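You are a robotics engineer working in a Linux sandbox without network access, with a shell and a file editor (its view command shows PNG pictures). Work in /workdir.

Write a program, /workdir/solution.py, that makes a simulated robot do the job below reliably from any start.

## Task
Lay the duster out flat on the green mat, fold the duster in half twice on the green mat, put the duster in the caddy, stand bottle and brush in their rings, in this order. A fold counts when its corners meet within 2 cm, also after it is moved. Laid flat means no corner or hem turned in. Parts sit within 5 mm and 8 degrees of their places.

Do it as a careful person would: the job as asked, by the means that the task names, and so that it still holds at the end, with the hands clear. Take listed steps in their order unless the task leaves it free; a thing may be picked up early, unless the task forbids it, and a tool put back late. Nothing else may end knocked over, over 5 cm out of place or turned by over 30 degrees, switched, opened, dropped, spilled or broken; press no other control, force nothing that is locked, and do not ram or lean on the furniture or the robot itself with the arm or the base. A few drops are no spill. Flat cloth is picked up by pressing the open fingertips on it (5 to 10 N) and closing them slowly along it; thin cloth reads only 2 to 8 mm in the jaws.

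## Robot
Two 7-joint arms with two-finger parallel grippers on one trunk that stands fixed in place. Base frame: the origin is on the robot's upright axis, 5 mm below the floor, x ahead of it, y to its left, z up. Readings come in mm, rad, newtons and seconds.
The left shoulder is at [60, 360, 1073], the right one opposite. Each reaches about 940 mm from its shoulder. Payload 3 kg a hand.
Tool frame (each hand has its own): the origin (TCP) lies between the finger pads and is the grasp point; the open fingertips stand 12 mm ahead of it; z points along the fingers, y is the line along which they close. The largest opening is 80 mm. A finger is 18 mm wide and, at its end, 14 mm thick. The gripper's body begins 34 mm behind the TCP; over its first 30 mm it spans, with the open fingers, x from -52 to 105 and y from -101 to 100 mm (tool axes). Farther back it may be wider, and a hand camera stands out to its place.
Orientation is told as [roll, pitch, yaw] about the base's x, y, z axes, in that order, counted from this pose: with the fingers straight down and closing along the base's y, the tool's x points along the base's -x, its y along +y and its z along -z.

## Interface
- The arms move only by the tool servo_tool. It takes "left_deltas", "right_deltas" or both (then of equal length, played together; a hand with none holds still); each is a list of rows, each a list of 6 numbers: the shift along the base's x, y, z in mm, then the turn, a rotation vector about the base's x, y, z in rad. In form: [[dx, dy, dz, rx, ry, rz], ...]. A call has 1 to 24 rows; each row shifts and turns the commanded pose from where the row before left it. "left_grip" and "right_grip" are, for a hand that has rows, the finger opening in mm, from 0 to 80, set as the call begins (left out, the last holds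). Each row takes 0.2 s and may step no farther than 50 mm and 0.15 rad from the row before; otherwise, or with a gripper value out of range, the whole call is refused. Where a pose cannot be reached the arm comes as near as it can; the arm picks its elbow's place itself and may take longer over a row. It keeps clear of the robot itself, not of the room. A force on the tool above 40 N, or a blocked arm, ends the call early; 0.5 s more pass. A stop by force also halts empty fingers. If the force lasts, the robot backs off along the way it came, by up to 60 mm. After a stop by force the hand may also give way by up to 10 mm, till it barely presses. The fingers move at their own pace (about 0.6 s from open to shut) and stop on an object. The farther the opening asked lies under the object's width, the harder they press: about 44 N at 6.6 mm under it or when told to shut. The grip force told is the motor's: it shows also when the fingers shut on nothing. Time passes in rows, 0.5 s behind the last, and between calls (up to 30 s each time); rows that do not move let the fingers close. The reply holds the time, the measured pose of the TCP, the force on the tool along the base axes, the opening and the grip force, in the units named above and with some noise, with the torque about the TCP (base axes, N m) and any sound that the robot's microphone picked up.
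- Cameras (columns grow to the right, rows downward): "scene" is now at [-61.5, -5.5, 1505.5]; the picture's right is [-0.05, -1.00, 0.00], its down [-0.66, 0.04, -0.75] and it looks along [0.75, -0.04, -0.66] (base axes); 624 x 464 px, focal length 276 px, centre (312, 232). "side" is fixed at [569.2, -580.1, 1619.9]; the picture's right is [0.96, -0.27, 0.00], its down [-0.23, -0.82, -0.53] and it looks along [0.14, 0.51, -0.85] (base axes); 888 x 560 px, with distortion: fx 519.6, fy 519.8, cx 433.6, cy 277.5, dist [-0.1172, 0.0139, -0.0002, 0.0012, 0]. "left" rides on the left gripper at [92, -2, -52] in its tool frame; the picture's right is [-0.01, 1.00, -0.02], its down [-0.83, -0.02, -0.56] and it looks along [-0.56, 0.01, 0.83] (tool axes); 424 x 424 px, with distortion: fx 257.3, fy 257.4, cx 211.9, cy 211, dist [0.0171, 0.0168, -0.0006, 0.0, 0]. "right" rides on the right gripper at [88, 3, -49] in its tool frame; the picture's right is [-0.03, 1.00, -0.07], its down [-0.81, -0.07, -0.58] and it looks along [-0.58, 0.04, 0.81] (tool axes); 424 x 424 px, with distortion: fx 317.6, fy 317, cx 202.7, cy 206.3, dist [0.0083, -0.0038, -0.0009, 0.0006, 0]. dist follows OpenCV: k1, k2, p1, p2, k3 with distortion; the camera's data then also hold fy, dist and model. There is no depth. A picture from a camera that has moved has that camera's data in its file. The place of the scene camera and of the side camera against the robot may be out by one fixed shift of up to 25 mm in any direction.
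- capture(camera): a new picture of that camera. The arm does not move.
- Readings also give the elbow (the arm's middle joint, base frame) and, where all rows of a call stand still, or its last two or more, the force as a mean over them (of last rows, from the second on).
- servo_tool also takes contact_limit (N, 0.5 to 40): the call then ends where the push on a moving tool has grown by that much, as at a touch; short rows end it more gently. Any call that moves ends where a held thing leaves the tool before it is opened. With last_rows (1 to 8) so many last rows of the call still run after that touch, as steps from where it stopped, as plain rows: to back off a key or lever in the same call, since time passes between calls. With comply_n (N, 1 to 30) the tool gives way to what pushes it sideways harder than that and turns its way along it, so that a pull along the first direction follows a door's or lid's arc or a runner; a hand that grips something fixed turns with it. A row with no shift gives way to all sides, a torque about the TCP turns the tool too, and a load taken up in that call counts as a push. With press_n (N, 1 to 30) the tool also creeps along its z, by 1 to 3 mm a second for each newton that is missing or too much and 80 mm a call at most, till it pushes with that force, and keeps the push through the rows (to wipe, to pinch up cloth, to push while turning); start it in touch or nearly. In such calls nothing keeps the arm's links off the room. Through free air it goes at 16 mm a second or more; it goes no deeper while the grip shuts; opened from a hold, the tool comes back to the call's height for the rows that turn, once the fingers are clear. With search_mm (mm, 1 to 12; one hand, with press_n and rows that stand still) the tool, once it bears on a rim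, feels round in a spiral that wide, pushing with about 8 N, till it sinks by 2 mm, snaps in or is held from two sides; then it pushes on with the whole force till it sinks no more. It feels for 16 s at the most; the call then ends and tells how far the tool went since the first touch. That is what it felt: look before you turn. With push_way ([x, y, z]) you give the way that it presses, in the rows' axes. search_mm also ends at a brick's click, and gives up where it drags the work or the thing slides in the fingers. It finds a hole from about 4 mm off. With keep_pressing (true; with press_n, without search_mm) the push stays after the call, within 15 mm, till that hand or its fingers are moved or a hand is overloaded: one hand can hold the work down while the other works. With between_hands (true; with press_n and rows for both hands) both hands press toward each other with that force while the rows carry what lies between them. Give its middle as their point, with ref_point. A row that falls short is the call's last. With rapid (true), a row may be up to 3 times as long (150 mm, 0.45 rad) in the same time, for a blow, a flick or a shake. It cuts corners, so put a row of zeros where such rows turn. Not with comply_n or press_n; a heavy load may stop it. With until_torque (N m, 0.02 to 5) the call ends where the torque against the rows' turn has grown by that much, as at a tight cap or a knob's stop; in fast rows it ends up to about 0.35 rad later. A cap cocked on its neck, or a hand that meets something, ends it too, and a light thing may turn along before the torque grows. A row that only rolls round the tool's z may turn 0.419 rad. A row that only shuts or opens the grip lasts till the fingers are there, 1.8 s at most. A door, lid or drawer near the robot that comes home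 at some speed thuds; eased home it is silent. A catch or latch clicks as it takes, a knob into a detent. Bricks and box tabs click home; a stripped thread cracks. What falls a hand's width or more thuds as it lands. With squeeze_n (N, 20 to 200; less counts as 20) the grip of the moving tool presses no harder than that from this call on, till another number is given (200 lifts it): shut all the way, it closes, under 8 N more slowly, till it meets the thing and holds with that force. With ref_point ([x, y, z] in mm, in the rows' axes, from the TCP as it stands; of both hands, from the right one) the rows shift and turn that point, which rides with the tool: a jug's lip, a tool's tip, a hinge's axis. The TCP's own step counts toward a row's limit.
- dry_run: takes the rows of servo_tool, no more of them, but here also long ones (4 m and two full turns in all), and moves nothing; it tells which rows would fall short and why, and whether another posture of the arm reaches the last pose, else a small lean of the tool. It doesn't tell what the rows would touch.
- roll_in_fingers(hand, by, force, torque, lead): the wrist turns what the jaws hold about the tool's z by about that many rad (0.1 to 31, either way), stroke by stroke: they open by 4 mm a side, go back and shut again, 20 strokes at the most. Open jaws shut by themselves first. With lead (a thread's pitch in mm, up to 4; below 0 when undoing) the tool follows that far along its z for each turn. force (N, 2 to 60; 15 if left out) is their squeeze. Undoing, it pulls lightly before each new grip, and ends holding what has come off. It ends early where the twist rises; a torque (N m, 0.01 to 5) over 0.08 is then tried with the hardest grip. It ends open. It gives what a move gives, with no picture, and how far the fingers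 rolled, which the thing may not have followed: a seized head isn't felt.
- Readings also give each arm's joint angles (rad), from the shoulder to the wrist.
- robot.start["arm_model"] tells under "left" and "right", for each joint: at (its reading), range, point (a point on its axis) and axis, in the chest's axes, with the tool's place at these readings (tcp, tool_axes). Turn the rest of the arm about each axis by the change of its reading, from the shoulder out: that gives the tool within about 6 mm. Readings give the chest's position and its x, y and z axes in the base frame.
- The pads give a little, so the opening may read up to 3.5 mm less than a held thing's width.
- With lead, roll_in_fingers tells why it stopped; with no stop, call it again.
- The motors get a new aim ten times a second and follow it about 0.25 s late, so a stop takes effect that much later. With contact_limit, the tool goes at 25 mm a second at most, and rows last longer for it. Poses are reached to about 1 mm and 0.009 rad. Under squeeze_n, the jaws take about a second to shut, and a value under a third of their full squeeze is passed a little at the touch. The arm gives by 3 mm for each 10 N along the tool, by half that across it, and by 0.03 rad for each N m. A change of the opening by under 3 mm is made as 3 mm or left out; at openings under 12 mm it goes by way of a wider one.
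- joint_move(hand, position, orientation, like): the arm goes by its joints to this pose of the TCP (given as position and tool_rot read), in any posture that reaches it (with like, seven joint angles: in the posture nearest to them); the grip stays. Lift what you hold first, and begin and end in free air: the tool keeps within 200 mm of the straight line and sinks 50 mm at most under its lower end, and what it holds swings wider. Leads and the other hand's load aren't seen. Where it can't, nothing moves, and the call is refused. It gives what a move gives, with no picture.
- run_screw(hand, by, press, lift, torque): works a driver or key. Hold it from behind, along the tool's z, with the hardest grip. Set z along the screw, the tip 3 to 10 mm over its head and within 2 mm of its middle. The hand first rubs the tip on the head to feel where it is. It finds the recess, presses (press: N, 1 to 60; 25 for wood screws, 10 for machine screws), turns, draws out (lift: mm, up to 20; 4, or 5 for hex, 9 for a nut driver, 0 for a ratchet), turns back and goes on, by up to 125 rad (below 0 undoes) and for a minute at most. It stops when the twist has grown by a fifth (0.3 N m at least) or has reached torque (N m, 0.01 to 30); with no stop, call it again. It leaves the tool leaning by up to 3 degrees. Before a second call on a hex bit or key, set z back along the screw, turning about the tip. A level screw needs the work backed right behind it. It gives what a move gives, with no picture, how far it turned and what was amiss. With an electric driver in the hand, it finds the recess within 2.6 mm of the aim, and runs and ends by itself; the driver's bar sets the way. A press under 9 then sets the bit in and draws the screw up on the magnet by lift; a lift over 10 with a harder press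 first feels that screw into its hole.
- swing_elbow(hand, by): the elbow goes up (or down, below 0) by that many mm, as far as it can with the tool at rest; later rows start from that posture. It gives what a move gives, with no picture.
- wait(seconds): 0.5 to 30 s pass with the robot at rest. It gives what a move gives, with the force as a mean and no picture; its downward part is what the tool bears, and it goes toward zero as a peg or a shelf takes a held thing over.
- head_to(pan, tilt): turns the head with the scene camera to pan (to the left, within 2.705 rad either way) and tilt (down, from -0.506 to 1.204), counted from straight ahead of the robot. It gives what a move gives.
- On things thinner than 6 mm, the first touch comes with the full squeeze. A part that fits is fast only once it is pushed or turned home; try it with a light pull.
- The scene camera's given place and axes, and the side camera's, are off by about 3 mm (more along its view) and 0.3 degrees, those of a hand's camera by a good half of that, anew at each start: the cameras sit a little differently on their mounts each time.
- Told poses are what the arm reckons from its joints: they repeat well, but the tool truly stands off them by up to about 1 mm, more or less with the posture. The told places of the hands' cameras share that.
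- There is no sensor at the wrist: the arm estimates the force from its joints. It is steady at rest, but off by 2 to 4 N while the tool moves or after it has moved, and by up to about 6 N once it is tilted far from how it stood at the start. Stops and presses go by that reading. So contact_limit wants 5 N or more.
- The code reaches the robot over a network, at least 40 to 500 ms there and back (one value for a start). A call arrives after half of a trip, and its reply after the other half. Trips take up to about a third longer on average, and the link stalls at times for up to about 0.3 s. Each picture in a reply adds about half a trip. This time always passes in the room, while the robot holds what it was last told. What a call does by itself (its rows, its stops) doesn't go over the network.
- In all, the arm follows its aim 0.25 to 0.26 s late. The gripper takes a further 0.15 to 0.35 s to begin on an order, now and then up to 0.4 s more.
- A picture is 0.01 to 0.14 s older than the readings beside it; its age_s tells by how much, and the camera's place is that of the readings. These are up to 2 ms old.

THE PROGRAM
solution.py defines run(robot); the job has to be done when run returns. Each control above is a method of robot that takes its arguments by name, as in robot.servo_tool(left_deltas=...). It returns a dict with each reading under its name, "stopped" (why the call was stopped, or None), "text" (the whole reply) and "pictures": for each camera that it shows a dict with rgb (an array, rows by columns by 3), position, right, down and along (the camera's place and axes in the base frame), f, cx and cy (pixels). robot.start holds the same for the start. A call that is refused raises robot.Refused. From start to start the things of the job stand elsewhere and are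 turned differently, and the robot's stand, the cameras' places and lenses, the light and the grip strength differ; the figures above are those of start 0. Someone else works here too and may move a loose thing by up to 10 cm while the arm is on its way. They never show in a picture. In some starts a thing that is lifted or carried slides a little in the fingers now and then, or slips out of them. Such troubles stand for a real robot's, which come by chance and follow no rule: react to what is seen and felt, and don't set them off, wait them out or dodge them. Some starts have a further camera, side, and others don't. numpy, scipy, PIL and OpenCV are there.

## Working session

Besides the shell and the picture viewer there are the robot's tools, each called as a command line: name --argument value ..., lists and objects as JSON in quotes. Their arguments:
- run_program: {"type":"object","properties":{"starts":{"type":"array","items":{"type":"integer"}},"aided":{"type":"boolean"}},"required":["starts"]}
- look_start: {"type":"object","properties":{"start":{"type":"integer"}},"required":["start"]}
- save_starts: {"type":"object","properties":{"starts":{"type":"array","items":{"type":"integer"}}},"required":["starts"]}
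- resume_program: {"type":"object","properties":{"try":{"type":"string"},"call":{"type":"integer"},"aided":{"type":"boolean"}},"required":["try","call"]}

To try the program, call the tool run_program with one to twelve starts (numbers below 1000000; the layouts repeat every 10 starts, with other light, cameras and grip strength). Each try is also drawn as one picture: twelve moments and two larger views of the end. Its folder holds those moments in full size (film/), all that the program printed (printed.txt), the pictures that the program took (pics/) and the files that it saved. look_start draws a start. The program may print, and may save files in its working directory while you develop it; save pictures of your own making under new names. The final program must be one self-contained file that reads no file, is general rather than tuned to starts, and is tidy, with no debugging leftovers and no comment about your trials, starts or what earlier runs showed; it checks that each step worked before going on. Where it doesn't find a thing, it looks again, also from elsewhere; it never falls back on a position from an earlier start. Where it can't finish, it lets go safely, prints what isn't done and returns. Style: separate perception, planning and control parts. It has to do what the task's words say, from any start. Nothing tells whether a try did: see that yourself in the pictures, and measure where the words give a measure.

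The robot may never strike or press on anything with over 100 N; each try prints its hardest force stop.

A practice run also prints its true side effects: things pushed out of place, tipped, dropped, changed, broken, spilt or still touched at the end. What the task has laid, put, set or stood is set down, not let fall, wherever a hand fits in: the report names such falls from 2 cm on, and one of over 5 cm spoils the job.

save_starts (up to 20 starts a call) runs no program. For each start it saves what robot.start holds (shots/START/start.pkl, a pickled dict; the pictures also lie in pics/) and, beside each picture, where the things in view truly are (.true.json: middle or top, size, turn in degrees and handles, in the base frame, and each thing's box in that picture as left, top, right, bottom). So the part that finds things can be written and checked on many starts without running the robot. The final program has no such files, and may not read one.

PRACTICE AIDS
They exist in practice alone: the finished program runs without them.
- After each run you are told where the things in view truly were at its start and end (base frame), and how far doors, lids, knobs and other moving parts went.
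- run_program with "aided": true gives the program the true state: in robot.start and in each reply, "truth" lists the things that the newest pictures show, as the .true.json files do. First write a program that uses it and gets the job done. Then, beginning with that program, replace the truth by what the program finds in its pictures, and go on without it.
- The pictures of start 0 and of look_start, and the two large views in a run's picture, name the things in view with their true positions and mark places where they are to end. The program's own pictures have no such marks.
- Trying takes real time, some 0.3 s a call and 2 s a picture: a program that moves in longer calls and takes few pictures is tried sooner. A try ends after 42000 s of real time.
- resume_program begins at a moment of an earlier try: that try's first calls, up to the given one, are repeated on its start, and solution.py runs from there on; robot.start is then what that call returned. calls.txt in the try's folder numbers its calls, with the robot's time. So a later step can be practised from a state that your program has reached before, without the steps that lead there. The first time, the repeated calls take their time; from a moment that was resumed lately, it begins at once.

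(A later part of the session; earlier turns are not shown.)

View /workdir/runs/096_start286/film.png

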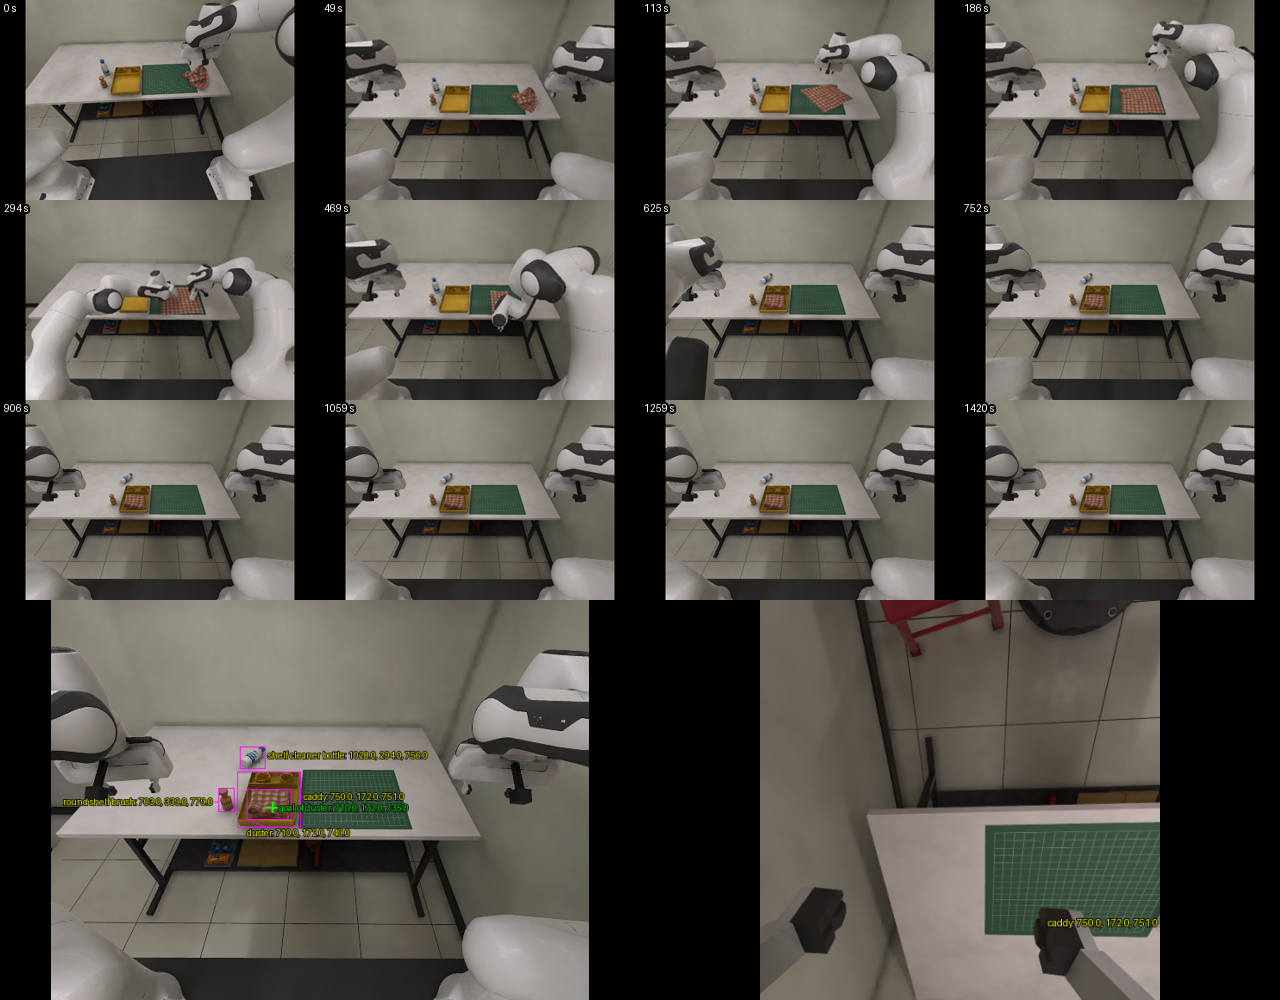

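```bash
cd /workdir && cat src/p5_job.py
```

```text
# ----------------------------------------------------------------------------------------------------------------
# The job
# ----------------------------------------------------------------------------------------------------------------

FREE_HEIGHT = 260.0
SHEET_INSET = 35.0
STRIP_INSET = 65.0
LOOSE_GRIP = 30.0
# A hem is laid aside by its lap, as the layers shift against each other in the bends that follow. It follows the far
# corner by its gains, as a corner that lies off also tells how much of the hem is in the jaws.
SHEET_LAPS, SHEET_GAINS = {"left": (0.8, -6.2), "right": (5.8, -6.2)}, np.array([1.4, 0.95])
STRIP_LAP, STRIP_GAINS = (3.2, 3.3), np.array([1.6, 0.8])
SLANTS = ((0.0, 0.0), (0.0, 0.35), (-0.35, 0.0), (0.0, -0.35))
STEREO_SLANTS = ((0.0, -0.25), (0.0, 0.25))
LOW_SLANTS, STEEP_SLANTS = (1.9, 1.6, 1.3, 1.0), (0.8, 1.1, 1.5)
BASE_FRAME = Frame((0.0, 0.0, USUAL_TABLE_HEIGHT), 0.0)


class Job:
    """The steps of the task, each of which looks, acts and checks."""

    def __init__(self, robot):
        self.rig = Rig(robot, BASE_FRAME)
        self.planner = Planner(self.rig.arms(), 0.0)
        self.table = self.caddy = self.duster = self.quad = None
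        self.resting, self.spots, self.tints = set(), {}, {}
        self.survey_slants = cycle(((0.25, -0.3), (0.1, -0.45), (0.4, -0.15)))

    # Getting about

    def approach(self, plan, grip=WIDE_OPEN, alone=True, stage=0):
        """Takes a hand to that stage of its plan."""
        rig, hand, goal, posture = self.rig, plan.hand, plan.poses[stage], plan.postures[stage]
        for other in HANDS:
            if alone and other != hand:
                self.park(other)
        self.resting.discard(hand)
        way = self.planner.transit(hand, rig.angles(hand), goal, posture)
        if rig.glide({hand: way}, step=49, swing=0.149, grip=grip):
            raise Setback(f"the {hand} hand was held up on its way")
        if not rig.arrived(hand, goal) or np.abs(rig.angles(hand) - posture).max() > 1.2:
            log("posture", hand, rig.angles(hand), posture, rig.pose(hand).point - goal.point, "other arm" in rig.reading["text"])  #D
            aloft = raised(goal, max(0.0, FREE_HEIGHT - goal.point[2]))
            rig.rise([hand], max(0.0, FREE_HEIGHT - rig.pose(hand).point[2]))
            with suppress(Setback):
                rig.take_posture(hand, aloft, posture)
            rig.move({hand: [aloft, goal]})

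    def park(self, hand):
        if hand not in self.resting:
            self.approach(self.planner.rest(hand), alone=False)
            self.resting.add(hand)

    def view(self, hand, target, half, slant=(0.0, 0.0), height=0.0, roll=0.0):
        self.approach(self.planner.lookout(hand, self.rig.camera(hand), at(target, height), half, slant, roll))
        return self.rig.look(hand)

    def scan(self, name, colour, centre, half, height, least_area):
        """Roughly where the head camera sees the thing of that colour."""
        for hand in HANDS:
            self.park(hand)
        for pan, tilt in ((0.0, 0.75), (0.5, 0.75), (-0.5, 0.75), (0.0, 0.45)):
            self.rig.turn_head(pan, tilt)
            spot = spot_patch(self.rig.look("scene"), colour, centre, np.array(half), height, least_area)
            if spot is not None:
                return spot
        raise Setback(f"the {name} was not found")

    def let_go(self):
        """Sets down whatever the hands hold, opens them and lifts them clear."""
        rig = self.rig
        for hand in sorted(set(HANDS) - self.resting):
            with suppress(Setback):
                if rig.holds(hand):
                    goal = rig.pose(hand)
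                    while goal.point[2] > 34 and self.planner.clearance(goal, rig.opening(hand)) > 10:
                        goal = raised(goal, -4)
                    rig.lower(hand, goal)
                rig.pause([hand], 3, grip=min(WIDE_OPEN, rig.opening(hand) + 36))
                rig.rise([hand], np.clip(200 - rig.pose(hand).point[2], 30, 90), step=12)

    def persist(self, step, tries):
        """Tries the step until it works."""
        for remaining in reversed(range(tries)):
            try:
                return step()
            except Setback as setback:
                log("SETBACK", setback)  #D
                self.let_go()
                if not remaining:
                    raise setback

    # Survey

    def survey(self):
        """Finds the mat, which gives the work frame and the cameras' trims, the table's edge and the caddy."""
        rig = self.rig
        self.settle(BASE_FRAME, 0.0)
        near = self.scan("mat", "green", (750, 0), (400, 900), 0.0, 30000)
        views = [self.view("right", near - (20, 0), 290, (0.0, slant)) for slant in next(self.survey_slants)]
        rig.whites["right"] = views[0].white
        self.settle_on_mat(views, near, mat_height(views, near))
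        half = self.settle_on_mat(views, np.zeros(2), self.feel_mat())
        frame, rig.trims = calibrate([("right", self.redrawn(view, rig.frame)) for view in views] + self.grid_views(),
                                     rig.frame)
        edges = [find_table_edge(self.redrawn(view, frame), half) for view in views]
        edges = [edge for edge in edges if edge is not None]
        if not edges or np.ptp(edges) > 14:
            raise Setback("the table's edge was not found")
        self.settle(frame, np.mean(edges))
        self.table = Table(np.mean(edges), half)
        log("table", edges, half, "TRUE", "green mat_top" in _G["truth"] and frame.from_base(_G["truth"]["green mat_top"]["top"]))  #D
        self.locate_caddy()

    def redrawn(self, view, frame):
        return View(view.picture, frame, view.white, self.rig.trims.get("right", NO_TRIM))

    def settle_on_mat(self, views, near, height):
        """Moves the work frame to the middle of the mat, and returns the mat's half sizes."""
        found = find_mat([self.redrawn(view, self.rig.frame) for view in views], near, height)
        if found is None:
            raise Setback("the mat was not found")
        mat, half = found
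        self.settle(self.rig.frame.moved(at(mat.centre, height), mat.yaw), -half[0] - 30)
        return half

    def grid_views(self):
        """(hand, view) pairs of the mat, with each hand rolled to and fro and slanted to its side."""
        views = []
        for hand, (half, slant, roll) in product(HANDS[::-1], ((270, 0.0, -1.5), (200, 0.0, 1.5), (270, 1.0, 0.0))):
            with suppress(Setback):
                views.append((hand, self.view(hand, (-40, 30), half, (0.0, SIDE[hand] * slant), roll=roll)))
                self.rig.whites.setdefault(hand, views[-1][1].white)
        return views

    def feel_mat(self):
        """The mat's height, by a touch that is firm and long enough to tell from the noise of the force."""
        plan = self.planner.choose("right", self.planner.strokes("right", [np.array([-110, 20])], [0], [(0, 0)]))
        self.approach(plan, grip=36)
        self.rig.press_down({"right": raised(plan.poses[1], -30)}, 62, 10)
        self.rig.pause(["right"], 16, press_n=10, push_way=DOWN)
        height = self.rig.pose("right").point[2] - FINGERTIP
        log("touch", height)  #D
        self.rig.rise(["right"], 90)
        return height

    def settle(self, frame, edge):
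        self.rig.use_frame(frame)
        self.planner = Planner(self.rig.arms(), edge)

    def locate_caddy(self):
        near = self.scan("caddy", "yellow", (0, 300), (210, 500), 20.0, 20000)
        for slant in SLANTS:
            view = self.view("left", near, 230, slant)
            self.rig.whites["left"] = view.white
            caddy = find_caddy(view, near, self.caddy)
            if caddy:
                log("caddy", caddy.centre, caddy.yaw)  #D
                self.caddy = caddy
                return self.planner.note_caddy(caddy)
        raise Setback("the caddy was not found")

    def around_caddy(self):
        offsets = ((20, 190), (0, 0), (120, 330), (-80, 330), (260, 120), (0, -250), (20, 500), (260, -120))
        return list(self.caddy.centre + offsets)

    def locate_parts(self):
        """Looks all around the caddy for the parts that have not been seen yet."""
        for near in self.around_caddy():
            missing = [part for part in PARTS if part not in self.spots]
            if not missing:
                return
            with suppress(Setback):
                view = self.view("left", near, 250)
                for part in missing:
                    spot = find_part(view, part, near, 220.0, self.caddy)
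                    if spot is not None:
                        self.tints[part] = part_tint(view, part, spot)
                        self.note_part(part, spot)

    def see_part(self, part, ring):
        """How the part stands or lies now. Looks where it was last, then all around the caddy."""
        self.locate_parts()
        places = [self.spots[part]] + self.around_caddy() if part in self.spots else []
        for certainty, near in product((0.33, 0.12), places):
            for _ in range(3):
                views = []
                for slant in (0.5, 0.0, -0.5):
                    with suppress(Setback):
                        views.append(self.view("left", near, 190, (0.0, slant), 50.0))
                search = (15.0, 0.0) if length(near - ring) < 8 else (260.0, certainty)
                stance = find_stance(views, part, self.tints[part], near, *search)
                log("  TRUE part", near, true_part(part), true_tilt(part), stance and stance.foot + stance.axis * part.profile[-1][0] / 2 - true_part(part))  #D
                if stance is None:
                    break
                self.note_part(part, (stance.foot + stance.head)[:2] / 2)
                if length(self.spots[part] - near) < 70:
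                    return stance
                near = self.spots[part]
        raise Failure(f"the {part.name} was not found")

    def note_part(self, part, spot):
        self.spots[part] = spot
        self.planner.note_part(part, spot)

    def lane(self):
        """The y along which the duster is folded: on the mat and clear of the caddy."""
        caddy_side = rectangle(self.caddy, CADDY_HALF)[:, 1].min()
        return min(DUSTER_SIDE / 2 + 16 - self.table.mat_half[1], caddy_side - DUSTER_SIDE / 2 - 25)

    # The duster

    def locate_duster(self):
        self.duster = self.scan("duster", "red", (0, -50), (200, 430), 15.0, 6000)

    def mat_views(self, aim, half, slants):
        return [self.view("right", aim, half, slant) for slant in slants]

    def see_duster(self, half, height, slants=((0.0, 0.0),)):
        """The duster's outline, from a look that is aimed at its middle."""
        for extra in SLANTS:
            aim = self.duster
            views = self.mat_views(aim, half, np.add(slants, extra))
            outline = find_duster(views, self.table, aim, half + 60.0, height)
            if caddy_strayed(views[0], self.caddy):
                self.locate_caddy()
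            if outline is None:
                self.locate_duster()
                continue
            self.duster = middle(outline)
            if length(self.duster - aim) < 75:
                return outline
        raise Setback("the duster was not found")

    def see_quad(self, half, ply, yaw=0.0):
        self.quad = Quad(self.see_duster(half, ply.height), yaw)
        quad = self.quad; log("quad", quad.centre, round(quad.yaw, 2), quad.sides.round(), quad.bluntness.round(), round(quad.raggedness), round(area(quad.outline) / DUSTER_SIDE ** 2, 2))  #D
        return self.quad

    def check_fold(self, ply):
        """Makes sure that the cloth on the mat has about the size that it should have."""
        self.duster = np.array([-90.0, self.lane()])
        sides = self.see_quad(ply.half.max() + 45, ply).sides
        if np.abs(sides.reshape(2, 2).mean(axis=0) - 2 * ply.half).max() > 30:
            raise Failure("the fold came out crooked")

    def stroke(self, plans, opening, above, force, step):
        rig = self.rig
        for plan in plans:
            self.approach(plan, grip=opening, alone=plan is plans[0])
        rig.press_down({plan.hand: plan.poses[1] for plan in plans}, above, force)
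        paths = {plan.hand: [raised(pose, rig.pose(plan.hand).point[2] - plan.poses[1].point[2])
                             for pose in plan.poses[2:]] for plan in plans}
        rig.glide(paths, step=step, swing=0.1, press_n=force, push_way=DOWN)
        rig.rise(paths, 80)

    def tug(self, plan):
        log("tug", plan.hand, plan.poses[1].point[:2].round(), plan.poses[-1].point[:2].round(), round(np.arccos(-plan.poses[-1].axes[2, 2]), 1))  #D
        self.stroke([plan], 0.0, 14, 7, 12)

    def pluck(self, plan):
        """Lifts the cloth close to a corner, so that a tuck under it falls open."""
        rig, hand = self.rig, plan.hand
        self.approach(plan, grip=56)
        rig.press_down({hand: plan.poses[1]}, 14, 7)
        rig.pause([hand], 6, grip=0, press_n=7, push_way=DOWN)
        log("pluck", plan.poses[1].point, rig.opening(hand), plan.poses[1].axes[2])  #D
        rig.glide({hand: [raised(plan.poses[1], 95)]}, step=12)
        log("up", rig.opening(hand)); tell("up")  #D
        rig.glide({hand: [raised(plan.poses[2], 16)]}, step=12)
        rig.pause([hand], 2, grip=40)
        rig.rise([hand], 70)

    def slide_pack(self, start, goal):
        self.stroke([self.planner.shift_pack(start, goal)], WIDE_OPEN, 30, 5, 8)
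        self.duster = goal.centre

    def draw_out(self):
        """Draws the heap on to the mat by the corner that sticks out towards it."""
        self.locate_duster()
        tips = find_tips(self.see_duster(170, LAYER, ((0.0, 0.0), (0.0, 0.9))))
        if not tips:
            raise Setback("no corner of the duster shows")
        tip = max(tips, key=lambda tip: tip.point[1] - 0.2 * tip.point[0] - 30 * tip.angle)
        tip = tip._replace(inward=unit(tip.inward + 0.6 * unit(self.duster - tip.point)))
        tip = hook_tip(self, tip)  #D
        goal = np.array([100.0, self.lane() + DUSTER_SIDE / 2 + 15])
        self.tug(self.planner.tug(tip, goal, unit((-0.6, -1)), [TIP_INSET]))
        self.duster = np.array([30.0, self.lane() - 30])

    def spread(self):
        """Tugs at the corners until the duster lies flat, and slides it on to the mat."""
        leeway, tugs = -3.0, 0
        for count in range(36):
            quad = self.see_quad(250, SHEET)
            if lies_flat(quad, self.table, min(0.03 + 0.002 * count, 0.07)):
                if (np.abs(quad.corners) - self.table.mat_half).max() < leeway:
                    rec("flat", corners=quad.corners)  #D
                    return
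                leeway, tugs = leeway + 4, 0
                with suppress(Setback):
                    pair = self.planner.shift_sheet(quad, Place(np.array([-6.0, self.lane()]), 0.0))
                    log("tug sheet")  #D
                    self.stroke(pair.plans, 0.0, 10, 6, 8)
< truncated lines 305-347 >
...   corner = find_corner(self.rig.look(hand), self.table, expected, SIDE[hand], height)
        log("corner", hand, expected, corner); _G.setdefault("seen", {})[hand] = corner  #D
        return corner - expected

    def tauten(self, plans):
        """Draws the held hem taut, and returns the plans with the hands that far apart."""
        rig, outward = self.rig, {hand: SIDE[hand] * LEFT for hand in HANDS}
        rig.glide({hand: [shifted(rig.aims[hand], 14 * outward[hand])] for hand in HANDS}, step=1.5, contact_limit=5)
        gain = np.mean([(rig.aims[plan.hand].point - plan.poses[0].point) @ outward[plan.hand] for plan in plans])
        return [shifted_plan(plan, (gain - 2.5) * outward[plan.hand]) for plan in plans]

    def haul_to_edge(self, grips):
        """Draws the flat duster's near hem over the table's edge, far enough at each hand's y.

        Returns how far to the left of the hands the hem then lies.
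        """
        edge = self.table.edge
        goals = np.array([(edge - SHEET.overhang, grips[hand] + SIDE[hand] * SHEET_INSET) for hand in HANDS])
        quad = self.see_quad(250, SHEET)
        corners = np.array([(min(x + 1, near_hem(quad.outline, y - 20 * SIDE[hand])), y)
                            for hand, (x, y) in zip(HANDS, quad.corners[[0, 3]])])
        for _ in range(3):
            self.stroke(self.planner.haul(corners, goals).plans, 0.0, 10, 6, 12)
            self.duster = np.array([edge + 75, goals[:, 1].mean()])
            outline = self.see_duster(220, SHEET.height)
            corners = np.array([(near_hem(outline, grips[hand]), side_hem(outline, edge + 5, SIDE[hand]))
                                for hand in HANDS])
            log("hems", corners[:, 0] - edge, (corners - goals)[:, 1]); _G["hems"] = corners[::-1, 0] - edge  #D
            if np.abs(corners - goals).max() < 12:
                break
        return (corners - goals)[:, 1].mean().clip(-12, 12)

    def fold_once(self):
        """Both hands take the near hem over to the far one."""
        lane = self.lane()
        grips = {hand: lane + SIDE[hand] * (DUSTER_SIDE / 2 - SHEET_INSET) for hand in HANDS}
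        plans = self.planner.fold_sheet(grips, DUSTER_SIDE / 2 + 8 - self.table.mat_half[0]).plans
        offset = self.haul_to_edge(grips)
        plans, lane = [shifted_plan(plan, offset * LEFT) for plan in plans], lane + offset
        self.scoop(plans)
        self.grip_hem(plans, SHEET)
        plans = self.tauten(plans)
        self.rig.move({plan.hand: plan.poses[SCOOP_POSES:-2] for plan in plans}, step=18)
        far = plans[0].poses[-3].point[0] - SHEET.path[-3][0]
        misses = np.array([self.corner_miss(plan.hand, np.array([far, lane + SIDE[plan.hand] * DUSTER_SIDE / 2]), LAYER)
                           for plan in plans])
        rec("miss1", misses=misses.copy(), hems=_G["hems"], seen=dict(_G["seen"]))  #D
        misses[:, 1] = misses[:, 1].mean()
        self.lay_hem(plans, SHEET_GAINS * misses + [SHEET_LAPS[plan.hand] for plan in plans], SHEET)
        self.check_fold(STRIP)
        rec("fold1", corners=self.quad.corners)  #D

    def bring_to_edge(self, angle, ply):
        """Turns the folded cloth to that angle and slides it over the edge. Returns it as it then lies."""
        quad = self.see_quad(length(ply.half) + 30, ply, self.quad.yaw)
        centre, reach = quad.centre, np.abs(towards(angle)) @ ply.half
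        goal = np.array([self.table.edge - ply.overhang + reach, self.lane()])
        for _ in range(4):
            self.slide_pack(Place(centre, quad.yaw), Place(goal, angle + 0.05 * (angle - quad.yaw)))
            quad = self.see_quad(reach + 55, ply, angle)
            centre = overhanging_centre(quad, ply.half)
            log("at edge", centre - goal, round(quad.yaw - angle, 3), quad.corners.round().tolist())  #D
            if abs(centre[0] - goal[0]) < 5 and abs(quad.yaw - angle) < 0.05:
                break
        rec(f"edge{ply.height / LAYER:.0f}", err=centre - goal, yaw=quad.yaw - angle, corners=quad.corners)  #D
        if abs(centre[0] - goal[0]) > 14:
            raise Setback("the folded duster does not slide to the table's edge")
        return quad

    def fold_twice(self):
        """The right hand takes the near end of the strip over to the far one, which the left hand watches.

        A low look tells the x of the far corner best, and a steep one its y.
        """
        self.locate_parts()
        quad = self.bring_to_edge(np.pi / 2, STRIP)
        y = side_hem(quad.outline, self.table.edge + 18, SIDE["left"]) - STRIP_INSET
        drift = 0.5 * (y - quad.centre[1])
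        far = np.array([DUSTER_SIDE / 2 + 7 - self.table.mat_half[0], y + drift])
        plan = self.planner.choose("right", self.planner.folds(y, far, STRIP), STRIP.release)
        expected = far + (0, STRIP_INSET)
        low, steep = (self.planner.watch("left", self.rig.camera("left"), expected, plan, slants)
                      for slants in (LOW_SLANTS, STEEP_SLANTS))
        self.scoop([plan])
        self.grip_hem([plan], STRIP)
        self.rig.move({plan.hand: plan.poses[SCOOP_POSES:-2]}, step=18)
        self.approach(steep, alone=False)
        miss = self.corner_miss("left", expected, STRIP.height)
        self.approach(low, alone=False)
        miss[0] = 0.3 * miss[0] + 0.7 * self.corner_miss("left", expected, LAYER)[0]
        rec("miss2", misses=[miss.copy()], seen=dict(left=expected + miss), expected=expected)  #D
        self.lay_hem([plan], [STRIP_GAINS * miss + STRIP_LAP], STRIP)
        self.check_fold(STACK)
        rec("fold2", corners=self.quad.corners)  #D

    def open_flaps(self):
        """Makes sure that no corner of the stack's upper half has come to lie turned back."""
        for _ in range(4):
            corner = find_flap(self.mat_views(self.quad.centre, 150, STEREO_SLANTS), self.quad)
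            if corner is None:
                return
            plan = self.planner.plough(self.quad.centre, corner)
            log("PLOUGH", plan.hand, plan.score, plan.poses[0].axes[:, 2])  #D
            self.approach(plan, grip=0)
            self.rig.move({plan.hand: plan.poses[1:]}, step=8)
            self.check_fold(STACK)
            rec("fold2", corners=self.quad.corners)  #D
        raise Failure("a corner of the fold stays turned back")

    def stow(self):
        """Carries the stack by its loose corners and lays it in the caddy's bay.

        The jaws shut at the slope at which they will let go, so that the layers slide back to where they were.
        """
        rig = self.rig
        y = self.bring_to_edge(0.75 * np.pi, STACK).corners[1, 1]
        self.locate_caddy()
        self.park("left")
        sighted = fit_caddy(rig.look("scene"), self.caddy.centre)
        self.locate_parts()
        bay = Place(self.caddy.bay, wrap(self.caddy.yaw, np.pi / 2))
        plan = best_plan(lambda hand: self.planner.stow(hand, y, bay), HANDS)
        hand, over = plan.hand, SCOOP_POSES + len(HOIST)
        log("stow", hand, plan.score, y, bay)  #D
        self.scoop([plan])
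        rig.pause([hand], 2, grip=LOOSE_GRIP)
        rig.move({hand: [plan.poses[SCOOP_POSES]]}, step=10, swing=0.08)
        self.grip_hem([plan], STACK)
        rig.move({hand: plan.poses[SCOOP_POSES:over + 1]}, step=20, swing=0.1)
        rig.move({hand: self.follow_caddy(hand, plan.poses[over:], sighted)}, step=11)
        peek(self, [hand]); rec("release4", hands=[hand])  #D
        rig.pause([hand], 3, grip=STACK.release)
        rig.rise([hand], 80, step=12)
        self.check_bay()

    def follow_caddy(self, hand, poses, sighted):
        """The poses, moved along with the caddy if the head camera no longer sees it where it was sighted."""
        known = self.caddy
        now = fit_caddy(self.rig.look("scene"), known.centre)
        log("head sees", sighted and now and (now.centre - sighted.centre, round(now.yaw - sighted.yaw, 2)))  #D
        if not (sighted and now) or length(now.centre - sighted.centre) < 12:
            return poses
        self.caddy = moved_caddy(known, now.centre - sighted.centre, wrap(now.yaw - sighted.yaw, np.pi))
        self.planner.note_caddy(self.caddy)
        poses = [carried_over(pose, known, self.caddy) for pose in poses]
        return self.planner.choose(hand, [(0, poses)], STACK.release).poses

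    def check_bay(self):
        bay, yaw = self.caddy.bay, self.caddy.yaw
        for slant in SLANTS:
            view = self.view("left", bay, 170, slant)
            outline = find_duster([view], self.table, bay, 170.0, STACK.height + CADDY_FLOOR)
            if outline is not None: quad = Quad(outline, wrap(yaw, np.pi / 2)); log("in bay", spin(quad.centre - bay, -yaw), np.abs(spin(outline - bay, -yaw)).max(), quad.sides.round(), true_bay()); rec("bay", off=true_bay(), yaw=wrap(quad.yaw - yaw, np.pi / 2))  #D
            if outline is not None and np.abs(spin(middle(outline) - bay, -yaw)).max() < 32:
                return
        raise Failure("the duster does not lie in the bay")

    # Bottle and brush

    def grip_part(self, hand, part, width):
        self.rig.pause([hand], 2, grip=0)
        log("gripped", self.rig.opening(hand))  #D
        if abs(self.rig.opening(hand) - width) > 8:
            raise Setback(f"the fingers missed the {part.name}")

    def carry_part(self, hand, part, poses):
        """Takes the part along the poses, and keeps in mind where it was last held."""
        try:
            self.rig.move({hand: poses}, step=20, swing=0.1)
        finally:
            self.note_part(part, self.rig.pose(hand).point[:2])
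        if self.rig.opening(hand) < 15:
            raise Setback(f"the {part.name} slipped out of the fingers")

    def leave_part(self, hand, clear):
        self.rig.pause([hand], 2, grip=min(WIDE_OPEN, self.rig.opening(hand) + 32))
        self.rig.move({hand: [clear]}, step=15)

    def set_aside(self, part, stance, tried):
        """Picks the part up from where it has fallen and sets it down on a free spot."""
        plan, height, _ = self.planner.with_things(**{part.name: []}).rescue(part, stance, tried)
        rig, hand, width = self.rig, plan.hand, girth(part, height)
        log("aside", hand, height, plan.score, plan.poses[1].axes[:, 2], plan.poses[-2].axes[2], plan.poses[-2].point)  #D
        tried.append(height)
        self.approach(plan, grip=width + FALLEN_PLAY)
        rig.glide({hand: [plan.poses[1]]}, step=4, contact_limit=9)
        log("short by", rig.pose(hand).point - plan.poses[1].point)  #D
        self.grip_part(hand, part, width)
        self.carry_part(hand, part, plan.poses[2:-2])
        rig.look(hand); log("held", true_part(part) - plan.poses[-3].point, true_tilt(part))  #D
        rig.lower(hand, raised(plan.poses[-2], -8))
        self.leave_part(hand, plan.poses[-1])
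        tried.clear()

    def sight_ring(self, plan, ring):
        """How far from its known place the hand sees the ring, from where the plan ends."""
        self.approach(plan, stage=-1)
        seen, clarity = find_ring(Chart(self.rig.look(plan.hand), ring, 60.0, RING_HEIGHT, cell=0.5), ring)
        log("ring", ring - true_ring(ring), seen.centre - true_ring(ring), seen.radius, round(clarity, 2))  #D
        if clarity < 0.18:
            raise Setback("the ring is not where it was seen")
        return at(seen.centre - ring)

    def sight_part(self, plan, part):
        """How far from its known place the hand sees the standing part, from where the plan begins."""
        self.approach(plan)
        spot = find_part(self.rig.look(plan.hand), part, self.spots[part], 14.0)
        log("sighted", self.spots[part] - true_part(part)[:2], spot is not None and spot - true_part(part)[:2])  #D
        if spot is None or length(spot - self.spots[part]) > 14:
            raise Setback(f"the {part.name} is not where it was seen")
        return at(spot - self.spots[part])

    def put_in_ring(self, part, ring):
        """Carries the standing part to its ring and stands it there, or else puts it back."""
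        rig, planner = self.rig, self.planner.with_things(**{part.name: []})
        plan = best_plan(lambda hand: planner.stand(hand, part, self.spots[part], ring), HANDS, 2.2)
        log("stand", part.name, plan.hand, round(plan.score, 2), plan.poses[-1].axes[:, 2], plan.poses[4].point - at(ring, part.head))  #D
        hand, ring_miss, part_miss = plan.hand, self.sight_ring(plan, ring), self.sight_part(plan, part)
        ring_miss = ring_miss + hook_offset()  #D
        before, grip, *way = (shifted(pose, part_miss) for pose in plan.poses[:3])
        *onward, seat, clear = (shifted(pose, ring_miss) for pose in plan.poses[3:])
        rig.move({hand: [before, grip]}, step=15, grip=PART_OPENING)
        self.grip_part(hand, part, girth(part, part.head))
        self.carry_part(hand, part, way + onward)
        if rig.insert(hand, seat) or not rig.holds(hand):
            log("seated", rig.pose(hand).point - seat.point, rig.opening(hand))  #D
            return self.leave_part(hand, clear)
        self.carry_part(hand, part, (way + onward)[::-1])
        rig.lower(hand, grip)
        self.leave_part(hand, before)
        raise Setback(f"the {part.name} did not go into its ring")

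    def stand_part(self, part):
        """Looks at the part and does what is needed next, until it is seen standing in its ring."""
        tried = []
        for count in range(20):
            self.locate_caddy()
            ring = self.caddy.rings[PARTS.index(part)].centre
            stance = self.see_part(part, ring)
            if length(stance.head - at(ring, CADDY_FLOOR + part.head)) < 15:
                return self.note_part(part, ring)
            try:
                if stands_free(stance, self.caddy) and count % 4 < 3:
                    self.put_in_ring(part, ring)
                else:
                    self.set_aside(part, stance, tried)
            except Setback:
                log("SETBACK", traceback.format_exc().splitlines()[-1][20:90])  #D
                self.let_go()
        raise Failure(f"the {part.name} could not be got into its ring")


def run(robot):
    job = Job(robot)
    tasks = [
        ("lay the duster out flat", [job.survey, job.draw_out, job.spread], 3),
        ("fold it twice", [job.fold_once, job.fold_twice, job.open_flaps], 3),
        ("put it in the caddy", [job.stow], 3),
    ] + [(f"stand the {part.name} in its ring", [partial(job.stand_part, part)], 3) for part in PARTS]
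    try:
        while tasks:
            _, steps, tries = tasks[0]
            for step in steps:
                job.persist(step, tries)
            tasks.pop(0)
            if hook_task(job, len(tasks)): return  #D
    except Failure as failure:
        print(f"Not done, as {failure}: {', '.join(name for name, _, _ in tasks)}.")
        log("FAILURE", failure)  #D
    finally:
        job.let_go()
        for hand in HANDS:
            with suppress(Setback):
                job.park(hand)
```

```bash
cd /workdir && awk '$2>520 && $2<720' runs/096_start286/calls.txt | cut -c1-200 | column -c 200; ls runs/096_start286/pics | grep png | tr '\n' ' ' | cut -c1-3000
```

```text
000_left.png 000_right.png 000_scene.png 000_side.png 005_scene.png 006_right.png 008_right.png 012_right.png 023_right.png 027_right.png 029_right.png 030_left.png 035_left.png 037_left.png 040_left.png 043_scene.png 045_left.png 049_scene.png 051_right.png 054_right.png 069_right.png 079_right.png 089_right.png 098_right.png 111_right.png 120_right.png 132_right.png 141_right.png 155_right.png 164_right.png 177_right.png 186_right.png 200_right.png 208_right.png 210_right.png 221_right.png 230_right.png 231_left.png 238_right.png 241_left.png 244_right.png 253_right.png 261_left.png 263_left.png 270_right.png 272_right.png 274_right.png 276_right.png 286_right.png 294_right.png 297_scene.png 299_left.png 301_scene.png 310_scene.png 316_left.png 319_scene.png 321_left.png 323_left.png 325_left.png 327_left.png 329_left.png 331_left.png 341_scene.png 343_left.png 345_left.png 347_left.png 349_left.png 351_left.png 353_left.png 355_left.png 357_left.png 359_left.png 361_left.png 364_left.png 366_left.png 368_left.png 370_left.png 372_left.png 374_left.png 376_left.png 378_left.png 381_left.png 387_scene.png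 389_left.png 391_left.png 393_left.png 396_left.png 401_scene.png 403_left.png 405_left.png 407_left.png 410_left.png 415_scene.png 417_left.png 419_left.png 421_left.png 424_left.png 429_scene.png 431_left.png 433_left.png 435_left.png 438_left.png 443_scene.png 445_left.png 447_left.png 449_left.png 452_left.png 457_scene.png 459_left.png 461_left.png 463_left.png 466_left.png 471_scene.png 473_left.png 475_left.png 477_left.png 480_left.png 485_scene.png 487_left.png 489_left.png 491_left.png 494_left.png 499_scene.png 501_left.png 503_left.png 505_left.png 508_left.png 513_scene.png 515_left.png 517_left.png 519_left.png 522_left.png 527_scene.png 529_left.png 531_left.png 533_left.png 536_left.png 541_scene.png 543_left.png 545_left.png 547_left.png 550_left.png 555_scene.png 557_left.png 559_left.png 561_left.png 564_left.png 569_scene.png 571_left.png 573_left.png 575_left.png 578_left.png 583_scene.png 585_left.png 587_left.png 589_left.png 592_left.png 597_scene.png 599_left.png 601_left.png 603_left.png 606_left.png 611_scene.png 613_left.png 615_left.png 617_left.png 620_left.png 625_scene.png 627_left.png 629_left.png 631_left.png 634_left.png bash: column: command not found
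```

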